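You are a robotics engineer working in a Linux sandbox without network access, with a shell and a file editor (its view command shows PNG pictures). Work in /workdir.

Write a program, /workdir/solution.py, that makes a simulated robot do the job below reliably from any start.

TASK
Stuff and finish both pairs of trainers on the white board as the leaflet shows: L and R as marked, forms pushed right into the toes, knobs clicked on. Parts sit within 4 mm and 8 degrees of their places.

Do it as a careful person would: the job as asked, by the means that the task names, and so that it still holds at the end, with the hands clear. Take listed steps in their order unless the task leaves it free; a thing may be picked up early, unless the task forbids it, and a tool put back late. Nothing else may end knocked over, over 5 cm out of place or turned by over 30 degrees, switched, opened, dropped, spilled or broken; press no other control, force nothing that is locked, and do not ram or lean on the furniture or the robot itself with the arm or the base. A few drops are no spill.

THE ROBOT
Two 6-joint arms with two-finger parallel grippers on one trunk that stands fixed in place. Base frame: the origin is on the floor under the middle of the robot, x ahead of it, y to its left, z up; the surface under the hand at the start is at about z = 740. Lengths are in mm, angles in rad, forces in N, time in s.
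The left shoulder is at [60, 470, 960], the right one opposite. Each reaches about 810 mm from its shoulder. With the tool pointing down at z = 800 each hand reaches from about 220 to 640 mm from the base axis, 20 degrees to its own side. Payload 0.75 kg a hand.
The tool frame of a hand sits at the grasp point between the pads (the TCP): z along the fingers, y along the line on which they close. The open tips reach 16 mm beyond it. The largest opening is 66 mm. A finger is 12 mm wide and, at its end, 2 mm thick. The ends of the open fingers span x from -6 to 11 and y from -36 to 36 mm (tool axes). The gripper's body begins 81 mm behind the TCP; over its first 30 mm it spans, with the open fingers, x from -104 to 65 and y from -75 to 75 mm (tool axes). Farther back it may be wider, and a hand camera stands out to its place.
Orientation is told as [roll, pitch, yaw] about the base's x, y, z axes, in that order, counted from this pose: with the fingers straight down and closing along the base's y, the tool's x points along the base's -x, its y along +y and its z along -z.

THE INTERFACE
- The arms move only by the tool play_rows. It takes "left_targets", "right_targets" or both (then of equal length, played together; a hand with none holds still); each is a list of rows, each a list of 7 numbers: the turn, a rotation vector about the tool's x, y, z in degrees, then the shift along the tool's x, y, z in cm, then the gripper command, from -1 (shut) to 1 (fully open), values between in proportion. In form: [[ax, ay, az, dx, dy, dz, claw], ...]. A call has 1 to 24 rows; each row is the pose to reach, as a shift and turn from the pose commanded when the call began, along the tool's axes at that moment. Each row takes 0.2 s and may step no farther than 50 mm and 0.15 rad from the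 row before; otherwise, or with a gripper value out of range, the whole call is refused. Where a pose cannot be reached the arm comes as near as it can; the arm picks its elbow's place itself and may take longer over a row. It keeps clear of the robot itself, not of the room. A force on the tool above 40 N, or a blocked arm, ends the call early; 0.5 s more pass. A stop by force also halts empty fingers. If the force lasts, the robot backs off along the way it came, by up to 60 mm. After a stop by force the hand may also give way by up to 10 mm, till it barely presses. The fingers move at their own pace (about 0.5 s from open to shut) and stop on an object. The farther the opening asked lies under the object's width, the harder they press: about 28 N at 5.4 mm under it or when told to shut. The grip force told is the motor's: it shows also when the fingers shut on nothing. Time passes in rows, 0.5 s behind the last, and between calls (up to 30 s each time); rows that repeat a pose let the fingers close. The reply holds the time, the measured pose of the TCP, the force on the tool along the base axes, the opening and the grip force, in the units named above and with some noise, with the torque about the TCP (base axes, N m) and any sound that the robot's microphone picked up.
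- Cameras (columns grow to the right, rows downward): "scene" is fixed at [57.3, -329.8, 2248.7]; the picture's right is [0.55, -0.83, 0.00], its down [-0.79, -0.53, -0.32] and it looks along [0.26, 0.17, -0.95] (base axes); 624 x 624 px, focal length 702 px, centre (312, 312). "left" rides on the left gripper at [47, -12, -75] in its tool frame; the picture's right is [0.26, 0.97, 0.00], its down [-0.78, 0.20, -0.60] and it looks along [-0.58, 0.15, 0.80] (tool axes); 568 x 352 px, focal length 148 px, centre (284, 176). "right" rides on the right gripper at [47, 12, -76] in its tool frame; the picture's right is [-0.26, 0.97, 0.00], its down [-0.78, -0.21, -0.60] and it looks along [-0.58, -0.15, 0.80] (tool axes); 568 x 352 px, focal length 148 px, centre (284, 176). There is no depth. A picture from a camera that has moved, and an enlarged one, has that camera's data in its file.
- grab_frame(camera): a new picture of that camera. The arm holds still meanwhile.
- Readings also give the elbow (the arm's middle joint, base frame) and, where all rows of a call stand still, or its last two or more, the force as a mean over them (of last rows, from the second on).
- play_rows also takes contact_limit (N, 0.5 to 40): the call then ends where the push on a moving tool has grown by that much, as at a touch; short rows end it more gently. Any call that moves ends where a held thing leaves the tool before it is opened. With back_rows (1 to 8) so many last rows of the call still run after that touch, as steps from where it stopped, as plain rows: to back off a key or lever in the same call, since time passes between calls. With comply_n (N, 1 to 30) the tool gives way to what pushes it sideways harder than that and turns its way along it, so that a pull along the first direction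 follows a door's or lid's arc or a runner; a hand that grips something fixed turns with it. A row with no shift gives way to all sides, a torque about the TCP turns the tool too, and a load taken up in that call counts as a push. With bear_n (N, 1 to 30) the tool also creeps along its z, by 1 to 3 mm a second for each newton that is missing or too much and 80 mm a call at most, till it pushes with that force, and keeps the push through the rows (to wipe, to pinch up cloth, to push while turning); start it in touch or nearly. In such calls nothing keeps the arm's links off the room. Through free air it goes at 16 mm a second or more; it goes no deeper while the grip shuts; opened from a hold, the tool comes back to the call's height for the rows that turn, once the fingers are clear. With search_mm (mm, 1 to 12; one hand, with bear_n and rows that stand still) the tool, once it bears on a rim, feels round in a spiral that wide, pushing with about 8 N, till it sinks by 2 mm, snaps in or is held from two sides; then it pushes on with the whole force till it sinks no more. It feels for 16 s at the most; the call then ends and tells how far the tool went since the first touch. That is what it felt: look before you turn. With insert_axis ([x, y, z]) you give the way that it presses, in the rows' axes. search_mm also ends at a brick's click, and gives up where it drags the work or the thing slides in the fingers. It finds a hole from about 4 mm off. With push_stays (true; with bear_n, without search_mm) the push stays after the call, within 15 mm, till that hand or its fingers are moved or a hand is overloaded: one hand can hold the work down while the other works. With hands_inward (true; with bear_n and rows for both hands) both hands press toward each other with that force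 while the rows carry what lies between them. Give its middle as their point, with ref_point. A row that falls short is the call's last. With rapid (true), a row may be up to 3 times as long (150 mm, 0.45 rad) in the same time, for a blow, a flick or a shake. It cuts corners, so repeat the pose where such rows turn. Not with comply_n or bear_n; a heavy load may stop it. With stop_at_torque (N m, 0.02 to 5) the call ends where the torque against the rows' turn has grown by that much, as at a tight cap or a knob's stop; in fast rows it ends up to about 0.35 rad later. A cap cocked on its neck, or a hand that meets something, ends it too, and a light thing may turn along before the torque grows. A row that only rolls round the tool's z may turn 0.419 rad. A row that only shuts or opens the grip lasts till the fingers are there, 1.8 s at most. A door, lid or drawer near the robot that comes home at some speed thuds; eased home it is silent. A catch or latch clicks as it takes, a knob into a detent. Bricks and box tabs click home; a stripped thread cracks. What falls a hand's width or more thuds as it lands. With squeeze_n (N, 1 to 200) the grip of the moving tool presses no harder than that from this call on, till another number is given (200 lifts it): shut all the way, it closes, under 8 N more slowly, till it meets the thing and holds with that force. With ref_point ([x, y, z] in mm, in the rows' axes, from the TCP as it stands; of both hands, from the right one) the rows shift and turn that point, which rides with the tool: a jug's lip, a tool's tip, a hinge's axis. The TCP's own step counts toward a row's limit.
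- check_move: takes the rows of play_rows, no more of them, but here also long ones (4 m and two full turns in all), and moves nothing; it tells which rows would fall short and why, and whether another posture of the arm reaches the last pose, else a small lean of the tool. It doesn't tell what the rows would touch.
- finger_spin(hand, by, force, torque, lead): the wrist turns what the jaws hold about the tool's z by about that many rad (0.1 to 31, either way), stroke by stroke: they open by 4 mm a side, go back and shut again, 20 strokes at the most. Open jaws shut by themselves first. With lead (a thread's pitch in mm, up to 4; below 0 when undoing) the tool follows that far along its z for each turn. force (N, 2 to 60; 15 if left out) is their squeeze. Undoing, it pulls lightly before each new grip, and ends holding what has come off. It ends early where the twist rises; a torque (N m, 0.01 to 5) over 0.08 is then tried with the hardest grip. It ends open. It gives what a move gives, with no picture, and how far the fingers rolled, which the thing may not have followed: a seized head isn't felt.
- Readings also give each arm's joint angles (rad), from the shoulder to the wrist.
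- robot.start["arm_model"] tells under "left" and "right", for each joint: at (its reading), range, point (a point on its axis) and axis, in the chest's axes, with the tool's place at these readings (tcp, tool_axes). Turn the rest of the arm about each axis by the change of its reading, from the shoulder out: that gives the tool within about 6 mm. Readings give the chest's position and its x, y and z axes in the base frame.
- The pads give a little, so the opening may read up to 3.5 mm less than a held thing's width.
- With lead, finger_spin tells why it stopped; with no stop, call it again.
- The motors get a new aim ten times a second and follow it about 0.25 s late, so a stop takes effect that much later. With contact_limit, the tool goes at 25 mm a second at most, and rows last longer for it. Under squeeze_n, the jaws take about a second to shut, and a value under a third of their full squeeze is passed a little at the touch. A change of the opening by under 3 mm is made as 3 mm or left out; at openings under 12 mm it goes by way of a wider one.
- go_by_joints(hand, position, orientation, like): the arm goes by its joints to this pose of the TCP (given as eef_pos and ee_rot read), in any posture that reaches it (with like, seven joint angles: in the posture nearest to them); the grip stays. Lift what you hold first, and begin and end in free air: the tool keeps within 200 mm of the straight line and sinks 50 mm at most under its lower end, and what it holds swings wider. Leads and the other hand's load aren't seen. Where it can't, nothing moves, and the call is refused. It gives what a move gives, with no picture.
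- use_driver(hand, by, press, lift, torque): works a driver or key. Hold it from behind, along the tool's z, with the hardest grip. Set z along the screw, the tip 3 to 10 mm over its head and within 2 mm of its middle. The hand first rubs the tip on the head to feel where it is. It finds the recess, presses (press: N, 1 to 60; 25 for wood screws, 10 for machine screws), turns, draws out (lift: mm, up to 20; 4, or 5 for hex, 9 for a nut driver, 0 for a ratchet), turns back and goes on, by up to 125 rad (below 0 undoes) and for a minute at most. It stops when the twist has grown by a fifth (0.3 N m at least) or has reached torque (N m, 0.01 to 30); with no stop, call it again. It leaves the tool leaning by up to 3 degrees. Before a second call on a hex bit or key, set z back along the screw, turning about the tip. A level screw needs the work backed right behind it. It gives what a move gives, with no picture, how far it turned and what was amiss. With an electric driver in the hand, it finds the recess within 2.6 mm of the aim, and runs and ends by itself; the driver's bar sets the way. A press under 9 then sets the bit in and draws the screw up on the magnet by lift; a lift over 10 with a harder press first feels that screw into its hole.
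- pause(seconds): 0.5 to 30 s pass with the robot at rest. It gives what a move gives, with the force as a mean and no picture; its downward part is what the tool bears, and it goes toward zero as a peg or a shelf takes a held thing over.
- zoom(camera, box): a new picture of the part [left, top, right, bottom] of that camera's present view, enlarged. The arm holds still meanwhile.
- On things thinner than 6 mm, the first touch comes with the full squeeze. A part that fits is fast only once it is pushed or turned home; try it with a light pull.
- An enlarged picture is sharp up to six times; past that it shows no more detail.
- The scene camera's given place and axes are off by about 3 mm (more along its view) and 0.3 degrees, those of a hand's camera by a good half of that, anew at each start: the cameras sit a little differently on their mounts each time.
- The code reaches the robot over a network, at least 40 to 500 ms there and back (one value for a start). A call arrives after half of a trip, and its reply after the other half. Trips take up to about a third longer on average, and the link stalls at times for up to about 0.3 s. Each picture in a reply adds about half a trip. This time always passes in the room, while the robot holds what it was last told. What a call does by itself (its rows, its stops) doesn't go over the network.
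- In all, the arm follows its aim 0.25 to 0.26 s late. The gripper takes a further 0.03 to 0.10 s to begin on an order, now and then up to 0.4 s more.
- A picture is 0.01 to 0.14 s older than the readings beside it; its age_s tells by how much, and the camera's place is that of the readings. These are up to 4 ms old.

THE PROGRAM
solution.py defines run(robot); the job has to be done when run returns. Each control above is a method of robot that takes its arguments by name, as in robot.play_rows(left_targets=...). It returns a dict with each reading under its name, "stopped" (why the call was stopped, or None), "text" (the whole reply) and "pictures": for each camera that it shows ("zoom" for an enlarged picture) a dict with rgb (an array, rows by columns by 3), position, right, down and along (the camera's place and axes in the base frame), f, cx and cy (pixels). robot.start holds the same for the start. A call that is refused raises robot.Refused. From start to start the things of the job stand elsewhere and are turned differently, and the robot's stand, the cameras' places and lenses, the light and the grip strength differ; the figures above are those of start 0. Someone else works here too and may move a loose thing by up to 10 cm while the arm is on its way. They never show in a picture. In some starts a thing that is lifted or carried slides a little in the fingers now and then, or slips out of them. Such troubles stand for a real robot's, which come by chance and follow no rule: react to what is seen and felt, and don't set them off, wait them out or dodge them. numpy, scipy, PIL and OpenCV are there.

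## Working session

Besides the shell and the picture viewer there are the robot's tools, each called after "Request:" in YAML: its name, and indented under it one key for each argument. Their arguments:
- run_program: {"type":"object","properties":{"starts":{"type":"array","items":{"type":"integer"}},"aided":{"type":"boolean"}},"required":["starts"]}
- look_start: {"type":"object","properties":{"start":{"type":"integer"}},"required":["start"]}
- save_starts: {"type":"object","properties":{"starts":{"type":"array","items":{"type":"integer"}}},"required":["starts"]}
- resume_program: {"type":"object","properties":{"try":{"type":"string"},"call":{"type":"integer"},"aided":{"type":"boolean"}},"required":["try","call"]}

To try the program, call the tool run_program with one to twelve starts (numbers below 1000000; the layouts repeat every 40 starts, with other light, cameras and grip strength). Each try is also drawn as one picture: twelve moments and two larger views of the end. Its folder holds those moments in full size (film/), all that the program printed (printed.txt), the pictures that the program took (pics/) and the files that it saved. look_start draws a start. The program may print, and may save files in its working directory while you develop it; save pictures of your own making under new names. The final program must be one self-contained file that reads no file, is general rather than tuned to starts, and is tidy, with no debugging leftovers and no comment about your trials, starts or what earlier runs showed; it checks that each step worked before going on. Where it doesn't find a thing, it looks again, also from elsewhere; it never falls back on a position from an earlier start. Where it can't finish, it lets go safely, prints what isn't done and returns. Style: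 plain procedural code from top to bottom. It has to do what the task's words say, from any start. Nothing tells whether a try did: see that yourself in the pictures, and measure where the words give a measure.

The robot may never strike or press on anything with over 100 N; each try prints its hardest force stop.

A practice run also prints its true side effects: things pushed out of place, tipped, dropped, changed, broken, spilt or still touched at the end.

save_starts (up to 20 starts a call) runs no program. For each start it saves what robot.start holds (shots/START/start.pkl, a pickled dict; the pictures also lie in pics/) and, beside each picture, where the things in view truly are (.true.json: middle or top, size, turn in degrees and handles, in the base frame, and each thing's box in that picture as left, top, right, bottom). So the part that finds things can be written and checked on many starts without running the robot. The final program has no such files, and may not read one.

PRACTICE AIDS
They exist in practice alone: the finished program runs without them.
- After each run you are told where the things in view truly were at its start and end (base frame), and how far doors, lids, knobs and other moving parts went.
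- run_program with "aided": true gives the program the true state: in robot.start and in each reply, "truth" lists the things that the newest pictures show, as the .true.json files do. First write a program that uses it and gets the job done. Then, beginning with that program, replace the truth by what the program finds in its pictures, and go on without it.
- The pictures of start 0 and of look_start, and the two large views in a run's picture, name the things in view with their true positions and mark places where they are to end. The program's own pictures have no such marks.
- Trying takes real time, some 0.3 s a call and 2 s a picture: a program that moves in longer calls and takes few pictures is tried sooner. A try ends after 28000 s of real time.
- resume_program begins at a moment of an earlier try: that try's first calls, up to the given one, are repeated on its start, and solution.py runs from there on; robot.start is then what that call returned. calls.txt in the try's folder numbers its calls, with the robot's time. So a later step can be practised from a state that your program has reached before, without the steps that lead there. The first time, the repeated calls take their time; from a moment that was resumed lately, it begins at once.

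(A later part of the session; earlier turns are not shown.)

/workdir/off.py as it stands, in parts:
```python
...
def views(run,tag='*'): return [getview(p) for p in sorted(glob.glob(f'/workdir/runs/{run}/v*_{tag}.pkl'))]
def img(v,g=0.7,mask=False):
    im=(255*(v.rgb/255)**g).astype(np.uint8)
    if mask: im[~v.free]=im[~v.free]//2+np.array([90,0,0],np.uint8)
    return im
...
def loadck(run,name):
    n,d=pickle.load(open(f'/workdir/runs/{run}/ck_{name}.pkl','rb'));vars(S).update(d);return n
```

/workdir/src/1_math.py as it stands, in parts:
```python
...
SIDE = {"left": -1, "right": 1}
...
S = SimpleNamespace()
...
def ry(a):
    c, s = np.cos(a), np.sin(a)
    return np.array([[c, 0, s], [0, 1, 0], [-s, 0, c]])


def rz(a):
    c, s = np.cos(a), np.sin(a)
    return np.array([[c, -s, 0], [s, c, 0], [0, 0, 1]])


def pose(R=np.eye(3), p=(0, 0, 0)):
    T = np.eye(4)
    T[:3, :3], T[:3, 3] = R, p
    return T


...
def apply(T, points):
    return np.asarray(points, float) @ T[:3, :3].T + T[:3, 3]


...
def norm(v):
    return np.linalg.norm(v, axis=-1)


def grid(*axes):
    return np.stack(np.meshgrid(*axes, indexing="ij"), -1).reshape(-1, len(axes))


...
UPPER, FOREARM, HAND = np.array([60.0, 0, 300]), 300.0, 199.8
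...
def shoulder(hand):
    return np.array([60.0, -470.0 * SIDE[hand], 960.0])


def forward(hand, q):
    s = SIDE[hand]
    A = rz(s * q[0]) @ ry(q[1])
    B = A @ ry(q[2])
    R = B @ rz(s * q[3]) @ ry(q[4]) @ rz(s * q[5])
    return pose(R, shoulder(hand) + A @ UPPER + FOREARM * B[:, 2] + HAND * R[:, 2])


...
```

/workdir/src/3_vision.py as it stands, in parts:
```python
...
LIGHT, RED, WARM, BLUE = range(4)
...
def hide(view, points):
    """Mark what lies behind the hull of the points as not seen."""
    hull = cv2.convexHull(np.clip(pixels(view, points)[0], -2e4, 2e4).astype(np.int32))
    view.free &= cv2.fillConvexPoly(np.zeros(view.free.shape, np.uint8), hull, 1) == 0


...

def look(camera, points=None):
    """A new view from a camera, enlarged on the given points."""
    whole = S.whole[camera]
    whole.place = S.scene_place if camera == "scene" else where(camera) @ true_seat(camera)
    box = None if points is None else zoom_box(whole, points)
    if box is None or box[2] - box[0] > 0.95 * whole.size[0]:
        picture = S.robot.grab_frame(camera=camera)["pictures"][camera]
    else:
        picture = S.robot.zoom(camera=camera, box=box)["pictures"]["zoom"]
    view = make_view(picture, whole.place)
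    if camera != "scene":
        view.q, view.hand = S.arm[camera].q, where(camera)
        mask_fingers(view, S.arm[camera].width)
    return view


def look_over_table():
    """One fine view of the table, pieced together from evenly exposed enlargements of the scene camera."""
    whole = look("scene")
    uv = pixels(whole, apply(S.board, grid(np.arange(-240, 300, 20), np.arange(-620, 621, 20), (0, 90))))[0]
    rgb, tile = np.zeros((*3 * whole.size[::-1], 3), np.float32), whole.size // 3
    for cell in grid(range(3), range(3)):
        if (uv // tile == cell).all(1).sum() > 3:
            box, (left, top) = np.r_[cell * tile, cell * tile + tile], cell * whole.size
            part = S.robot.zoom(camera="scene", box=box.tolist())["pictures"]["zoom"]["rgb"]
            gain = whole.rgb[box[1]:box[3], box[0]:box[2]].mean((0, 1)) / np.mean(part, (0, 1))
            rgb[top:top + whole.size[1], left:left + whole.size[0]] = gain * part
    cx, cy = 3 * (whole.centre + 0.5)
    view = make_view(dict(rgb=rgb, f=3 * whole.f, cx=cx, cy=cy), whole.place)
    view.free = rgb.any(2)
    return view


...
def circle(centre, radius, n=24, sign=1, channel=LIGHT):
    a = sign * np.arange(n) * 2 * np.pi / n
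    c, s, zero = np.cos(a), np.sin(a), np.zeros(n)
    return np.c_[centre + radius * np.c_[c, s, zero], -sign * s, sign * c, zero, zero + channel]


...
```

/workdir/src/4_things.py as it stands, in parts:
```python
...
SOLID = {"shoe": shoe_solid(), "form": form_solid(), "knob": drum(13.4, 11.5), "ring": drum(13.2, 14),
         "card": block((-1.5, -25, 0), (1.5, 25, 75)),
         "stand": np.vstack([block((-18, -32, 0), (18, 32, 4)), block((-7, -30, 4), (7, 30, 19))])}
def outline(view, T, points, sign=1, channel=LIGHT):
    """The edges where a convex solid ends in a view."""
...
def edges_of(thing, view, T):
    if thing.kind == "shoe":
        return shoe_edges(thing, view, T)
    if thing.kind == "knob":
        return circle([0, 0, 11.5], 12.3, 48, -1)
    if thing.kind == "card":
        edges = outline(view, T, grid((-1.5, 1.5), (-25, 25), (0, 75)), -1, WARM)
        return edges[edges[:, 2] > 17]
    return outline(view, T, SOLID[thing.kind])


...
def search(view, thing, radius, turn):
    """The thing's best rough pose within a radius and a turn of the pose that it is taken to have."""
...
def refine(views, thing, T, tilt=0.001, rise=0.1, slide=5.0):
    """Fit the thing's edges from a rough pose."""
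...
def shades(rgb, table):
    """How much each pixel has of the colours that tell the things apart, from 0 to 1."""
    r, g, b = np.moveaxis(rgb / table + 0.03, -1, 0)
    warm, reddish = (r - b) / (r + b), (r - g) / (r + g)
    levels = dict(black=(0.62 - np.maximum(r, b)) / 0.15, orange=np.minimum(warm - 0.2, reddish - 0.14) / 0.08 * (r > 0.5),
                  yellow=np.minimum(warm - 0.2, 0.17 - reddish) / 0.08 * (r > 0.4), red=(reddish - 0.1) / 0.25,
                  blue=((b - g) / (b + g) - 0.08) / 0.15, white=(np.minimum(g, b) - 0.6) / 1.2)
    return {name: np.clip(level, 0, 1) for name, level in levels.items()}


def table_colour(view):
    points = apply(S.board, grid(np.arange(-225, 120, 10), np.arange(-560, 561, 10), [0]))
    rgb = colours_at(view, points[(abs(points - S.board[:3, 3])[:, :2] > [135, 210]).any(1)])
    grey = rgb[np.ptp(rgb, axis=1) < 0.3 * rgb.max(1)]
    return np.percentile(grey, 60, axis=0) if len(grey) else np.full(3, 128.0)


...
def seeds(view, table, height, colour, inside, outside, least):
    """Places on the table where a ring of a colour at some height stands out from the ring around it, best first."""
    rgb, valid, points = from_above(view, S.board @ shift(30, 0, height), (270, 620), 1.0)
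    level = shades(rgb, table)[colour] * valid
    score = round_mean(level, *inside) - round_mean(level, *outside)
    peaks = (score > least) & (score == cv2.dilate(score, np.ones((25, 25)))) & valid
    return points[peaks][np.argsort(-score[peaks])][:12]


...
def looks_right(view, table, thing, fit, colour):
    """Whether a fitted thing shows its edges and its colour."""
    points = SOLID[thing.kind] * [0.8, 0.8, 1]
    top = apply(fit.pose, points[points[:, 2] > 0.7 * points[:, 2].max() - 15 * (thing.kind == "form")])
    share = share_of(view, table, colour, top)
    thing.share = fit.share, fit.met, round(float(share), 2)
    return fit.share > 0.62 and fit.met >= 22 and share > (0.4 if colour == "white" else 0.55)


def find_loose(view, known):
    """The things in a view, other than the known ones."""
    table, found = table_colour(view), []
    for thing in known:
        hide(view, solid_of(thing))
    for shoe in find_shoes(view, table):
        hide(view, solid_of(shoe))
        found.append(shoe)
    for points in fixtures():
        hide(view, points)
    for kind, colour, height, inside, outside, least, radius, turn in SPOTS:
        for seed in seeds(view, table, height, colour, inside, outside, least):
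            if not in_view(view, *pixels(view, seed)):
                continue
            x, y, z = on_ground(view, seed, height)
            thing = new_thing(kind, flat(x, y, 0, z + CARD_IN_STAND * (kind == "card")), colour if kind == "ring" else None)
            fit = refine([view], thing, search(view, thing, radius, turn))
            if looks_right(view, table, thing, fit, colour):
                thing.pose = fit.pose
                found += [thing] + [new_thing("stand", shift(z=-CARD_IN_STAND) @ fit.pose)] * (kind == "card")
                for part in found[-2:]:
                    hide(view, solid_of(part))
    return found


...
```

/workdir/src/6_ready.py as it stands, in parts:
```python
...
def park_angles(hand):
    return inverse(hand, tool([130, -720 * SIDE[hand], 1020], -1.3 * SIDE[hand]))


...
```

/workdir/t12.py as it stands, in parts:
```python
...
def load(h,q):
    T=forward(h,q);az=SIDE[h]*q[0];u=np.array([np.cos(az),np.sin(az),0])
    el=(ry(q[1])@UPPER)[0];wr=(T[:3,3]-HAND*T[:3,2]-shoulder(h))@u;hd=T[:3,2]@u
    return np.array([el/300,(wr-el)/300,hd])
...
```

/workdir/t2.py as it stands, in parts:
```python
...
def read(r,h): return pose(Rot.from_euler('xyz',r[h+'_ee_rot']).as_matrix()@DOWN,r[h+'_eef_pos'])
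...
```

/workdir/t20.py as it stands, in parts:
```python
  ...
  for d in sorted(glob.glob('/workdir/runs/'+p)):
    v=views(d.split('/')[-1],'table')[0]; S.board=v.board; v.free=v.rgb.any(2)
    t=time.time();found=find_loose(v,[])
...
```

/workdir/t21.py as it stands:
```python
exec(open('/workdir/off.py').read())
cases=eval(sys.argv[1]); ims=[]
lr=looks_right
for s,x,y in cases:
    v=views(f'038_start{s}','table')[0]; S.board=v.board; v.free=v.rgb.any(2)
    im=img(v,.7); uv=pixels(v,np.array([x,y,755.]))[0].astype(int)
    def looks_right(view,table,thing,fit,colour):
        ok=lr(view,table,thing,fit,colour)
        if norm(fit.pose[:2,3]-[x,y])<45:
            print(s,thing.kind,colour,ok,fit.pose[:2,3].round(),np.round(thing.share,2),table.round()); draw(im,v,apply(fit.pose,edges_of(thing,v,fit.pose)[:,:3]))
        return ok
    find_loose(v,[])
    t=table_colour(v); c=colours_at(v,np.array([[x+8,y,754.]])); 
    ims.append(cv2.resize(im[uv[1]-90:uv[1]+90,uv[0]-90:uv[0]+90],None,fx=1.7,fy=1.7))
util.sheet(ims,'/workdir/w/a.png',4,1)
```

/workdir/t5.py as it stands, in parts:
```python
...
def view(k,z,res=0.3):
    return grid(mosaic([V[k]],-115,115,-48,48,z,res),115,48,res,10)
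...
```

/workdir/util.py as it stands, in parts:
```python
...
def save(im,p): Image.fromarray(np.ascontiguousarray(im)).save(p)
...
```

View /workdir/w/a.png

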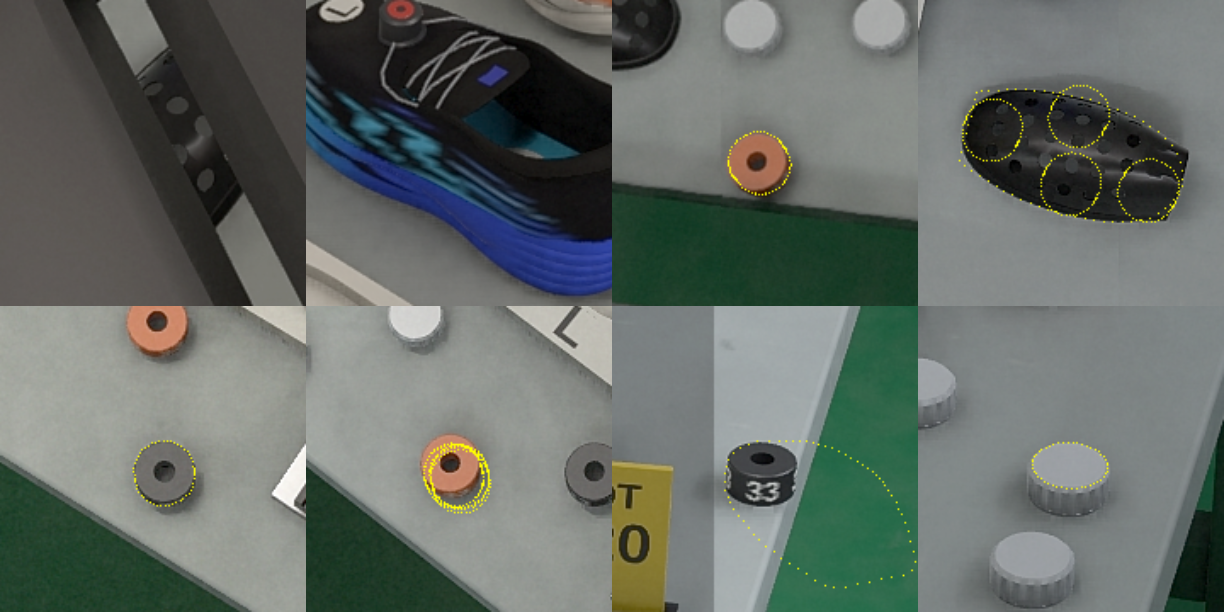

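```bash
cd /workdir && python3 - <<'EOF'
s=open('src/4_things.py').read()
s=s.replace('''    return outline(view, T, SOLID[thing.kind])
''','''    if thing.colour == "orange":
        return outline(view, T, SOLID["ring"], -1, WARM)
    return outline(view, T, SOLID[thing.kind])
''')
s=s.replace("black=(0.62 - np.maximum(r, b)) / 0.15","black=(0.8 - np.maximum(r, b)) / 0.25 * (g < 1.5 * r)")
s=s.replace("np.percentile(grey, 60, axis=0)","np.percentile(grey, 70, axis=0)")
s=s.replace('''            fit = refine([view], thing, search(view, thing, radius, turn))
''','''            fit = refine([view], thing, search(view, thing, radius, turn))
            if kind == "form":
                thing.pose = fit.pose @ pose(rz(np.pi))
                fit = max(fit, refine([view], thing, search(view, thing, 12, 0.2)), key=lambda f: f.met)
''')
s=s.replace("    return points[peaks][np.argsort(-score[peaks])][:12]\n",'''    kept = []
    for p in points[peaks][np.argsort(-score[peaks])]:
        if len(kept) < 12 and all(norm(p - other) > 18 for other in kept):
            kept.append(p)
    return kept
''')
s=s.replace("return circle([0, 0, 11.5], 12.3, 48, -1)","return circle([0, 0, 11.3], 12.7, 48, -1)")
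s=s.replace("return fit.share > 0.62 and","return fit.share > 0.55 and")
open('src/4_things.py','w').write(s)
s=open('src/3_vision.py').read()
s=s.replace('''def look(camera, points=None):''','''def mask_arms(view):
    cube = grid((-1, 1), (-1, 1), (-1, 1))
    for hand, arm in S.arm.items():
        joints = [shoulder(hand) - [0, 0, 150], shoulder(hand), elbow(hand, arm.q), apply(arm.read, [0, 0, -HAND])]
        for a, b, girth in zip(joints, joints[1:], (70, 45, 35)):
            hide(view, np.vstack([a + girth * cube, b + girth * cube]))
        hide(view, apply(arm.read, np.vstack([grid((-105, 60), (-75, 75), (-75, -140)), grid([0], (-36, 36), (16, -200))])))


def look(camera, points=None):''')
s=s.replace('''    view.free = rgb.any(2)
''','''    view.free = rgb.any(2)
    mask_arms(view)
''')
open('src/3_vision.py','w').write(s)
s=open('src/1_math.py').read()
s=s.replace('''def forward(hand, q):''','''def elbow(hand, q):
    return shoulder(hand) + rz(SIDE[hand] * q[0]) @ ry(q[1]) @ UPPER


def forward(hand, q):''')
open('src/1_math.py','w').write(s)
s=open('t20.py').read()
s=s.replace("v.free=v.rgb.any(2)","v.free=v.rgb.any(2); loadck(d.split('/')[-1],'cal'); mask_arms(v)")
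open('t20.py','w').write(s)
EOF
python3 t20.py '038_start*'; python3 t20.py '038_start5' -v; python3 - <<'EOF'
import pickle,numpy as np
for s in range(20): print(s,np.round(pickle.load(open(f'/workdir/shots/{s}/start.pkl','rb'))['pictures']['scene']['position']),end='; ')
EOF
```

```text
s/038_start1 5.1s MISS small shoe form [285.0, 421.0, 756.0]
    MISS small shoe form [315.0, -292.0, 756.0]
    MISS black size ring [229.0, -149.0, 747.0]
    MISS yellow lot card [268.0, -203.0, 782.0]
    MISS lacing knob [258.0, 135.0, 746.0]
    MISS lacing knob [244.0, 63.0, 746.0]
    MISS lacing knob [235.0, -103.0, 746.0]
    BAD orange L shoe d [-1.35 -0.05] yaw -0.2 0.73 0.59
    bR0.58 oL0.54 oL0.59 oR0.60 off [-0.01 -3.11]
/038_start10 3.8s MISS orange size ring [263.0, 281.0, 747.0]
    MISS lacing knob [329.0, 297.0, 746.0]
    bR0.63 oL0.61 bL0.59 oR0.59 off [-4.3   4.59]
/038_start13 4.7s bR0.63 oL0.60 bL0.61 oR0.62 off [3.32 0.5 ]
/038_start14 5.4s bR0.61 oL0.60 bL0.59 oR0.57 off [1.76 8.08]
/038_start18 4.6s MISS lacing knob [424.0, 149.0, 746.0]
    MISS lacing knob [442.0, 39.0, 746.0]
    bR0.60 oL0.61 bL0.58 oR0.62 off [-1.61 -5.92]
s/038_start2 4.8s bR0.60 oL0.58 bL0.61 oR0.55 off [-2.57  2.12]
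s/038_start3 5.3s MISS lacing knob [440.0, 64.0, 746.0]
    MISS lacing knob [379.0, 20.0, 746.0]
    MISS lacing knob [431.0, -21.0, 746.0]
    bR0.60 oL0.60 bL0.57 oR0.62 off [-2.93  3.74]
s/038_start5 5.6s MISS lacing knob [376.0, 238.0, 746.0]
    MISS lacing knob [335.0, 135.0, 746.0]
    bR0.51 oL0.59 bL0.61 oR0.61 off [ 1.6  -1.54]
s/038_start6 4.6s MISS lacing knob [402.0, 128.0, 746.0]
    bR0.63 oL0.60 bL0.58 oR0.61 off [-3.26  0.96]
s/038_start9 4.6s bR0.60 oL0.61 bL0.58 oR0.58 off [ 0.69 -1.12]
s/038_start5 5.2s MISS lacing knob [376.0, 238.0, 746.0]
    MISS lacing knob [335.0, 135.0, 746.0]
     black L shoe d [0.5  1.17] yaw 0.4 0.78 0.61
     form d [-2.16  0.82] yaw 0.4 [ 0.79 49.    0.99] 0
     black R shoe d [-2.46  1.52] yaw 0.1 0.72 0.51
     form d [-2.   -0.06] yaw 0.5 [ 0.81 50.    0.98] 0
     orange L shoe d [-1.45  1.88] yaw -0.1 0.74 0.59
     form d [1.29 0.89] yaw 0.4 [ 0.77 33.    0.92] 0
     orange R shoe d [0.97 0.45] yaw 0.9 0.8 0.61
     form d [ 1.52 -0.3 ] yaw -0.2 [ 0.72 44.    0.99] 0
     black ring d [ 0.93 -1.6 ] yaw 0.0 [ 0.81 52.    1.  ] 0
     orange ring d [ 0.   -1.46] yaw 0.0 [ 0.8  51.    0.71] 0
     card d [ 0.46 -1.51] yaw -0.9 [ 0.86 36.    0.68] 0
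     knob d [-1.6  0. ] yaw 0.0 [ 0.65 31.    0.62] 0
     knob d [-1.15 -0.37] yaw 0.0 [ 0.67 32.    0.66] 0
    bR0.51 oL0.59 bL0.61 oR0.61 off [ 1.6  -1.54]
0 [  57. -330. 2249.]; 1 [-140.  488. 1754.]; 2 [ 146.  788. 1670.]; 3 [ 227. -317. 1946.]; 4 [ 260.  860. 1441.]; 5 [ 130. 1257. 1618.]; 6 [ 289.  -88. 1969.]; 7 [ 199.   -8. 1991.]; 8 [ -60. -410. 2231.]; 9 [ 189. -164. 1932.]; 10 [  -3.   21. 1948.]; 11 [ -32.  -66. 1876.]; 12 [ 333.  498. 1930.]; 13 [ -35.  -34. 2304.]; 14 [ 224. -270. 1923.]; 15 [ 230.  286. 1911.]; 16 [ 390. -322. 1932.]; 17 [ 335.  860. 1513.]; 18 [ 217. -248. 1929.]; 19 [  40.  918. 1488.]; 
```

```bash
cd /workdir && sed -i "s/v.free=v.rgb.any(2)/v.free=v.rgb.any(2); loadck(f'038_start{s}','cal'); mask_arms(v)/" t21.py && python3 t21.py "[(1,258,135),(10,263,281),(18,424,149),(3,440,64),(5,376,238),(6,402,128),(1,268,-203)]" | uniq | head -30; python3 - <<'EOF'
exec(open('/workdir/off.py').read())
v=views('038_start1','table')[0];v.free=v.rgb.any(2); loadck('038_start1','cal'); mask_arms(v)
a=np.array(util.Image.open('/workdir/w/a.png')); b=cv2.resize(img(v,.8,True),(612,612),interpolation=cv2.INTER_AREA)
util.save(np.hstack([a,b]),'/workdir/w/a.png')
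EOF
```

```text
1 knob white False [259. 133.] [ 0.54 26.    0.53] [100. 100.  93.]
10 ring orange False [261. 287.] [ 0.47 30.    0.86] [ 97. 102.  98.]
10 ring black False [259. 285.] [ 0.42 27.    0.39] [ 97. 102.  98.]
18 knob white False [422. 142.] [ 0.52 25.    0.84] [133. 137. 128.]
3 knob white False [436.  68.] [ 0.52 25.    0.79] [124. 129. 123.]
5 knob white False [376. 236.] [ 0.46 22.    0.64] [93. 99. 99.]
6 knob white False [399. 128.] [ 0.5  24.    0.83] [128. 135. 133.]
```

View /workdir/w/a.png

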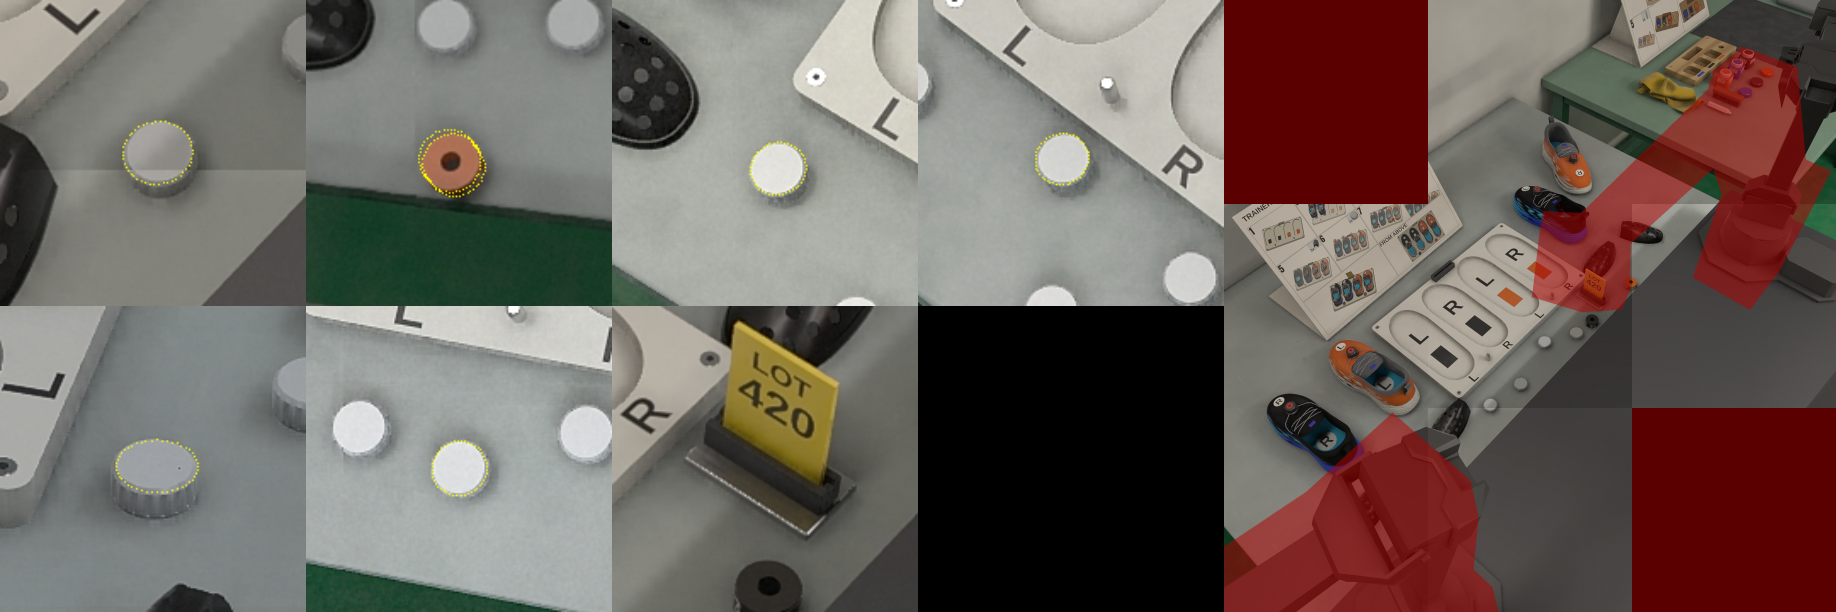

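```bash
cd /workdir && python3 - <<'EOF'
exec(open('/workdir/off.py').read())
for s in (1,2,3,5,6,9,10,13,14,18):
    loadck(f'038_start{s}','cal'); print(s,[(h,(a.q-park_angles(h)).round(2),a.lost) for h,a in S.arm.items() if abs(a.q-park_angles(h)).max()>.05])
EOF
tail -5 runs/038_start1/calls.txt | cut -c1-300; tail -6 runs/038_start1/log.txt
```

```text
1 [('right', array([ 2.41,  0.61, -0.03, -0.19, -0.62,  0.63]), False)]
2 []
3 []
5 []
6 []
9 []
10 []
13 []
14 []
18 []
43 80.4 s play_rows
44 83.3 s play_rows
45 83.5 s zoom
46 84.6 s play_rows
47 86.0 s play_rows
[42] right True dp [ 0.7  0.2 -0.4] dr [0.  0.1 0. ] [ 0.05 -0.43  2.73  0.58  1.03  2.94] False
[45] right True dp [0.2 0.2 0.3] dr [ 0.   0.1 -0. ] [ 1.23  0.44  1.78 -0.2   0.87  0.57] False
[45] right True
[45] [-0.33 -0.13 -0.16  0.78  0.52 -2.4 ] [ 0.08  0.04 -0.02] [-0.06 -2.36 -0.83] [ 0.21 -0.01 -0.01] [-0.99  0.46  1.86]
[45] RES right [0.32 0.18 0.22 0.33 0.16 0.41 0.18]
[47] CHECKPOINT cal call 47 clock 86.0
```

```bash
cd /workdir && wc -l src/* && cat src/1_math.py src/2_arm.py
```

```text
  137 src/1_math.py
  187 src/2_arm.py
  304 src/3_vision.py
  273 src/4_things.py
   34 src/6_ready.py
  935 total
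"""Stuff and finish two pairs of trainers on the white board, in the leaflet's order.

Lengths are in mm and angles in rad. Poses are 4x4 matrices in the base frame.
The frame of a thing has its origin on its underside, x toward its toe and z up.
"""
from types import SimpleNamespace

import cv2
import numpy as np
from scipy.optimize import least_squares
from scipy.spatial.transform import Rotation

TABLE = 740.0
SIDE = {"left": -1, "right": 1}
DOWN = np.diag([-1.0, 1.0, -1.0])
DEG = np.pi / 180
S = SimpleNamespace()


class Trouble(Exception):
    """A step did not work out."""


# ---------------------------------------------------------------- poses

def rx(a):
    c, s = np.cos(a), np.sin(a)
    return np.array([[1, 0, 0], [0, c, -s], [0, s, c]])


def ry(a):
    c, s = np.cos(a), np.sin(a)
    return np.array([[c, 0, s], [0, 1, 0], [-s, 0, c]])


def rz(a):
    c, s = np.cos(a), np.sin(a)
    return np.array([[c, -s, 0], [s, c, 0], [0, 0, 1]])


def pose(R=np.eye(3), p=(0, 0, 0)):
    T = np.eye(4)
    T[:3, :3], T[:3, 3] = R, p
    return T


def shift(x=0.0, y=0.0, z=0.0):
    return pose(p=(x, y, z))


def flat(x, y, yaw=0.0, z=TABLE):
    return pose(rz(yaw), (x, y, z))


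def inv(T):
    return pose(T[:3, :3].T, -T[:3, :3].T @ T[:3, 3])


def apply(T, points):
    return np.asarray(points, float) @ T[:3, :3].T + T[:3, 3]


def rotvec(T):
    return Rotation.from_matrix(T[:3, :3]).as_rotvec()


def nudge(d, centre=np.zeros(3)):
    """The motion that turns by d[:3] about centre and then shifts by d[3:]."""
    R = Rotation.from_rotvec(d[:3]).as_matrix()
    return pose(R, centre + d[3:] - R @ centre)


def between(A, B, t):
    R = A[:3, :3] @ Rotation.from_rotvec(t * rotvec(inv(A) @ B)).as_matrix()
    return pose(R, A[:3, 3] + t * (B[:3, 3] - A[:3, 3]))


def norm(v):
    return np.linalg.norm(v, axis=-1)


def grid(*axes):
    return np.stack(np.meshgrid(*axes, indexing="ij"), -1).reshape(-1, len(axes))


def wrap(a):
    return (a + np.pi) % (2 * np.pi) - np.pi


def heading(T):
    return np.arctan2(T[1, 0], T[0, 0])


def tilt_of(T):
    return np.arccos(np.clip(T[2, 2], -1, 1))


def tool(p, toward=0.0, lean=0.0, roll=0.0):
    """The hand at p, its fingers leaning from straight down toward an azimuth."""
    return pose(rz(toward) @ ry(-lean) @ rz(roll) @ DOWN, p)


# ---------------------------------------------------------------- arm model

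UPPER, FOREARM, HAND = np.array([60.0, 0, 300]), 300.0, 199.8
LOW = np.array([-3.0, -1.75, 0.1, -2.9, 0.12, -2.97])
HIGH = np.array([3.0, 1.19, 3.0, 2.9, 2.12, 2.97])


def shoulder(hand):
    return np.array([60.0, -470.0 * SIDE[hand], 960.0])


def elbow(hand, q):
    return shoulder(hand) + rz(SIDE[hand] * q[0]) @ ry(q[1]) @ UPPER


def forward(hand, q):
    s = SIDE[hand]
    A = rz(s * q[0]) @ ry(q[1])
    B = A @ ry(q[2])
    R = B @ rz(s * q[3]) @ ry(q[4]) @ rz(s * q[5])
    return pose(R, shoulder(hand) + A @ UPPER + FOREARM * B[:, 2] + HAND * R[:, 2])


def inverse(hand, T):
    """The elbow-up joint angles for a tool pose, or None if it is too far."""
    s, upper, crook = SIDE[hand], norm(UPPER), np.arctan2(UPPER[0], UPPER[2])
    w = T[:3, 3] - HAND * T[:3, 2] - shoulder(hand)
    c = (w @ w - upper ** 2 - FOREARM ** 2) / (2 * upper * FOREARM)
    if abs(c) >= 1:
        return None
    azimuth, bend = np.arctan2(w[1], w[0]), np.arccos(c)
    rise = np.arctan2(np.hypot(w[0], w[1]), w[2]) - np.arctan2(FOREARM * np.sin(bend), upper + FOREARM * c)
    M = (rz(azimuth) @ ry(rise + bend)).T @ T[:3, :3]
    return np.array([s * azimuth, rise - crook, bend + crook, s * np.arctan2(M[1, 2], M[0, 2]),
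                     np.arccos(np.clip(M[2, 2], -1, 1)), s * np.arctan2(M[2, 1], -M[2, 0])])


# ---------------------------------------------------------------- true hand poses
# Each arm's errors are 18 numbers: joint offsets, the base's pose and the camera's seat.

ERROR_SIZE = np.r_[np.array([1.0, 0.6, 0.6, 2.5, 2.5, 2.5]) * DEG,
                   np.full(3, 0.25 * DEG), np.full(3, 6.0), np.full(3, 0.15 * DEG), np.full(3, 2.0)]


def true_tool(hand, q, errors=None):
    e = S.arm[hand].errors if errors is None else errors
    return nudge(e[6:12], shoulder(hand)) @ forward(hand, q + e[:6])


def true_seat(hand, errors=None):
    e = S.arm[hand].errors if errors is None else errors
    return nudge(e[12:], S.arm[hand].seat[:3, 3]) @ S.arm[hand].seat


def joints_for(hand, T, bend=0.45):
    """The joint readings at which the hand truly has pose T, or None if it cannot."""
    e = S.arm[hand].errors
    q = inverse(hand, inv(nudge(e[6:12], shoulder(hand))) @ T)
    if q is None:
        return None
    q = q - e[:6]
    return q if q[2] > bend and (q > LOW).all() and (q < HIGH).all() else None


def joints_read(hand, T, rough):
    """Joint angles that give the read pose T, near the coarsely rounded readings."""
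    q = inverse(hand, T)
    return q if q is not None and abs(q - rough).max() < 0.01 else rough


def take_readings(reply):
    for hand, arm in S.arm.items():
        R = Rotation.from_euler("xyz", reply[hand + "_ee_rot"]).as_matrix() @ DOWN
        arm.read = pose(R, reply[hand + "_eef_pos"])
        arm.q = joints_read(hand, arm.read, np.delete(reply[hand + "_joint angles"], 2))
        arm.width = reply[hand + "_gripper_width"]
        arm.force = np.array(reply[hand + "_ft_force"])
    S.heard += reply["text"]


def where(hand):
    return true_tool(hand, S.arm[hand].q)


def fit_errors(hand):
    """Fit the arm's errors to every sighting of the board and of its own fingers."""
    arm = S.arm[hand]

    def misfit(x):
        e = x * ERROR_SIZE
        seat = true_seat(hand, e)
        out = [x, (seat[:3, 3] - arm.seat_seen) / arm.seat_doubt]
        for q, seen, weight in arm.sightings:
            C = true_tool(hand, q, e) @ seat
            out.append(weight @ np.r_[rotvec(C @ inv(seen)), C[:3, 3] - seen[:3, 3]])
        return np.concatenate(out)

    arm.errors = least_squares(misfit, arm.errors / ERROR_SIZE, loss="soft_l1", f_scale=2, max_nfev=12).x * ERROR_SIZE


# ---------------------------------------------------------------- moving
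# A joint stops short of its command by its friction and the arm's weight, so every row leads it by that much.

LEVER = np.array([650, 650, 450, 150, 200, 20])
SIX = np.arange(6)


def leads(hand, q):
    """How far each joint's command has to be ahead of it, for a falling and for a rising angle."""
    upper, fore = (ry(q[1]) @ UPPER)[0] / 300, np.sin(q[1] + q[2])
    out = (rz(-SIDE[hand] * q[0]) @ forward(hand, q)[:3, 2])[0]
    load = S.arm[hand].load * np.array([upper + fore + 0.7 * out, fore + 0.7 * out])
    return np.array([[-2.6, -9.6 - 28 * upper - 16.3 * fore - 4.8 * out - 2.5 * load[0],
                      -4.3 - 11.2 * fore - 3 * out - 2.5 * load[1], -2.9, -3.9, -1.9],
                     [2.8, 0.5 - 7.5 * upper - 0.5 * load[0], -1.7 + 2.3 * fore + 3 * out - 0.5 * load[1],
                      2.2, 4.7, 3.3]]) / 1000


def play(hand, commands, **options):
    """Play commanded joint angles as rows. Returns why it was stopped, or None."""
    arm = S.arm[hand]
    poses, last = [], arm.command
    for q in commands:
        T = forward(hand, q)
        n = int(max(norm(T[:3, 3] - last[:3, 3]) / 49, norm(rotvec(inv(last) @ T)) / 0.147)) + 1
        poses += [between(last, T, (i + 1) / n) for i in range(n)]
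        last = T
    for i in range(0, len(poses), 24):
        steps = [inv(arm.command) @ T for T in poses[i:i + 24]]
        rows = [np.r_[rotvec(D) / DEG, D[:3, 3] / 10, arm.claw].tolist() for D in steps]
        reply = S.robot.play_rows(**{hand + "_targets": rows}, **options)
        take_readings(reply)
        if reply["stopped"]:
            arm.aim, arm.command, arm.lost = arm.q, arm.read, True
            return reply["stopped"]
        arm.command = poses[i:i + 24][-1]
    arm.aim = commands[-1]
    return None


def follow(hand, path, **options):
    """Move through joint angles, leading each joint by its friction."""
    arm = S.arm[hand]
    lead, turned, commands = np.clip(arm.aim - arm.q, *leads(hand, arm.q)), arm.q.copy(), []
    for q in path:
        going = abs(q - turned) * LEVER > 0.35
        lead = np.where(going, leads(hand, q)[(q > turned).astype(int), SIX], lead)
        turned = np.where(going, q, turned)
        commands.append(turned + lead)
    return play(hand, commands + commands[-1:], **options)


def straight(hand, poses, step=12.0):
    """Joint angles along straight lines through the poses, or None if it leaves the arm's reach."""
    path = []
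    for A, B in zip(poses, poses[1:]):
        n = int(max(norm(B[:3, 3] - A[:3, 3]) / step, norm(rotvec(inv(A) @ B)) / min(0.11, step / 150))) + 1
        for i in range(n):
            q = joints_for(hand, between(A, B, (i + 1) / n), 0.33)
            if q is None or path and abs(q - path[-1]).max() > 0.6:
                return None
            path.append(q)
    return path


def glide(hand, *poses, step=12.0, **options):
    path = straight(hand, [where(hand), *poses], step)
    if path is None:
        raise Trouble("a pose is out of the %s arm's reach" % hand)
    return follow(hand, path, **options)


def settle(hand, T, within=1.3, tries=3):
    """Work off what is left between the hand and pose T, in free air."""
    trim = np.zeros(3)
    for i in range(tries):
        miss = T[:3, 3] - where(hand)[:3, 3]
        if norm(miss) < within:
            break
        trim += 0.8 * np.clip(miss, -4, 4) * (i > 0)
        glide(hand, shift(*trim) @ T)


def set_claw(hand, width, **options):
    """Open or shut the fingers to a width, the arm keeping still."""
    arm = S.arm[hand]
    arm.claw = float(np.clip(width / 33 - 1, -1, 1))
    return play(hand, [arm.aim] * 3, **options)


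def jump(hand, q):
    """Go by the joints in free air, which also makes the commanded pose known again."""
    arm = S.arm[hand]
    aim = q + leads(hand, q)[(q > arm.q).astype(int), SIX]
    T = forward(hand, aim)
    reply = S.robot.go_by_joints(hand=hand, position=T[:3, 3].tolist(), like=np.insert(aim, 2, 0).tolist(),
                                 orientation=Rotation.from_matrix(T[:3, :3] @ DOWN).as_euler("xyz").tolist())
    take_readings(reply)
    arm.aim, arm.command, arm.lost = aim, T, bool(reply["stopped"])


def swing(hand, q):
    """Turn all joints evenly to the angles q."""
    now = S.arm[hand].q
    fine = [now + (q - now) * t for t in np.linspace(0, 1, 121)]
    path, last = [], forward(hand, now)
    for a, b in zip(fine, fine[1:]):
        T = forward(hand, b)
        if norm(T[:3, 3] - last[:3, 3]) > 44 or norm(rotvec(inv(last) @ T)) > 0.135:
            path.append(a)
            last = forward(hand, a)
    return follow(hand, path + [q])


def start_arms(robot):
    S.robot, S.heard = robot, ""
    S.arm = {hand: SimpleNamespace(errors=np.zeros(18), load=0.0, claw=1.0, lost=True, sightings=[],
                                   seat_seen=np.zeros(3), seat_doubt=1e6) for hand in SIDE}
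    take_readings(robot.start)
    for hand, arm in S.arm.items():
        arm.seat = inv(arm.read) @ camera_pose(robot.start["pictures"][hand])
        arm.aim, arm.command = arm.q, arm.read
```

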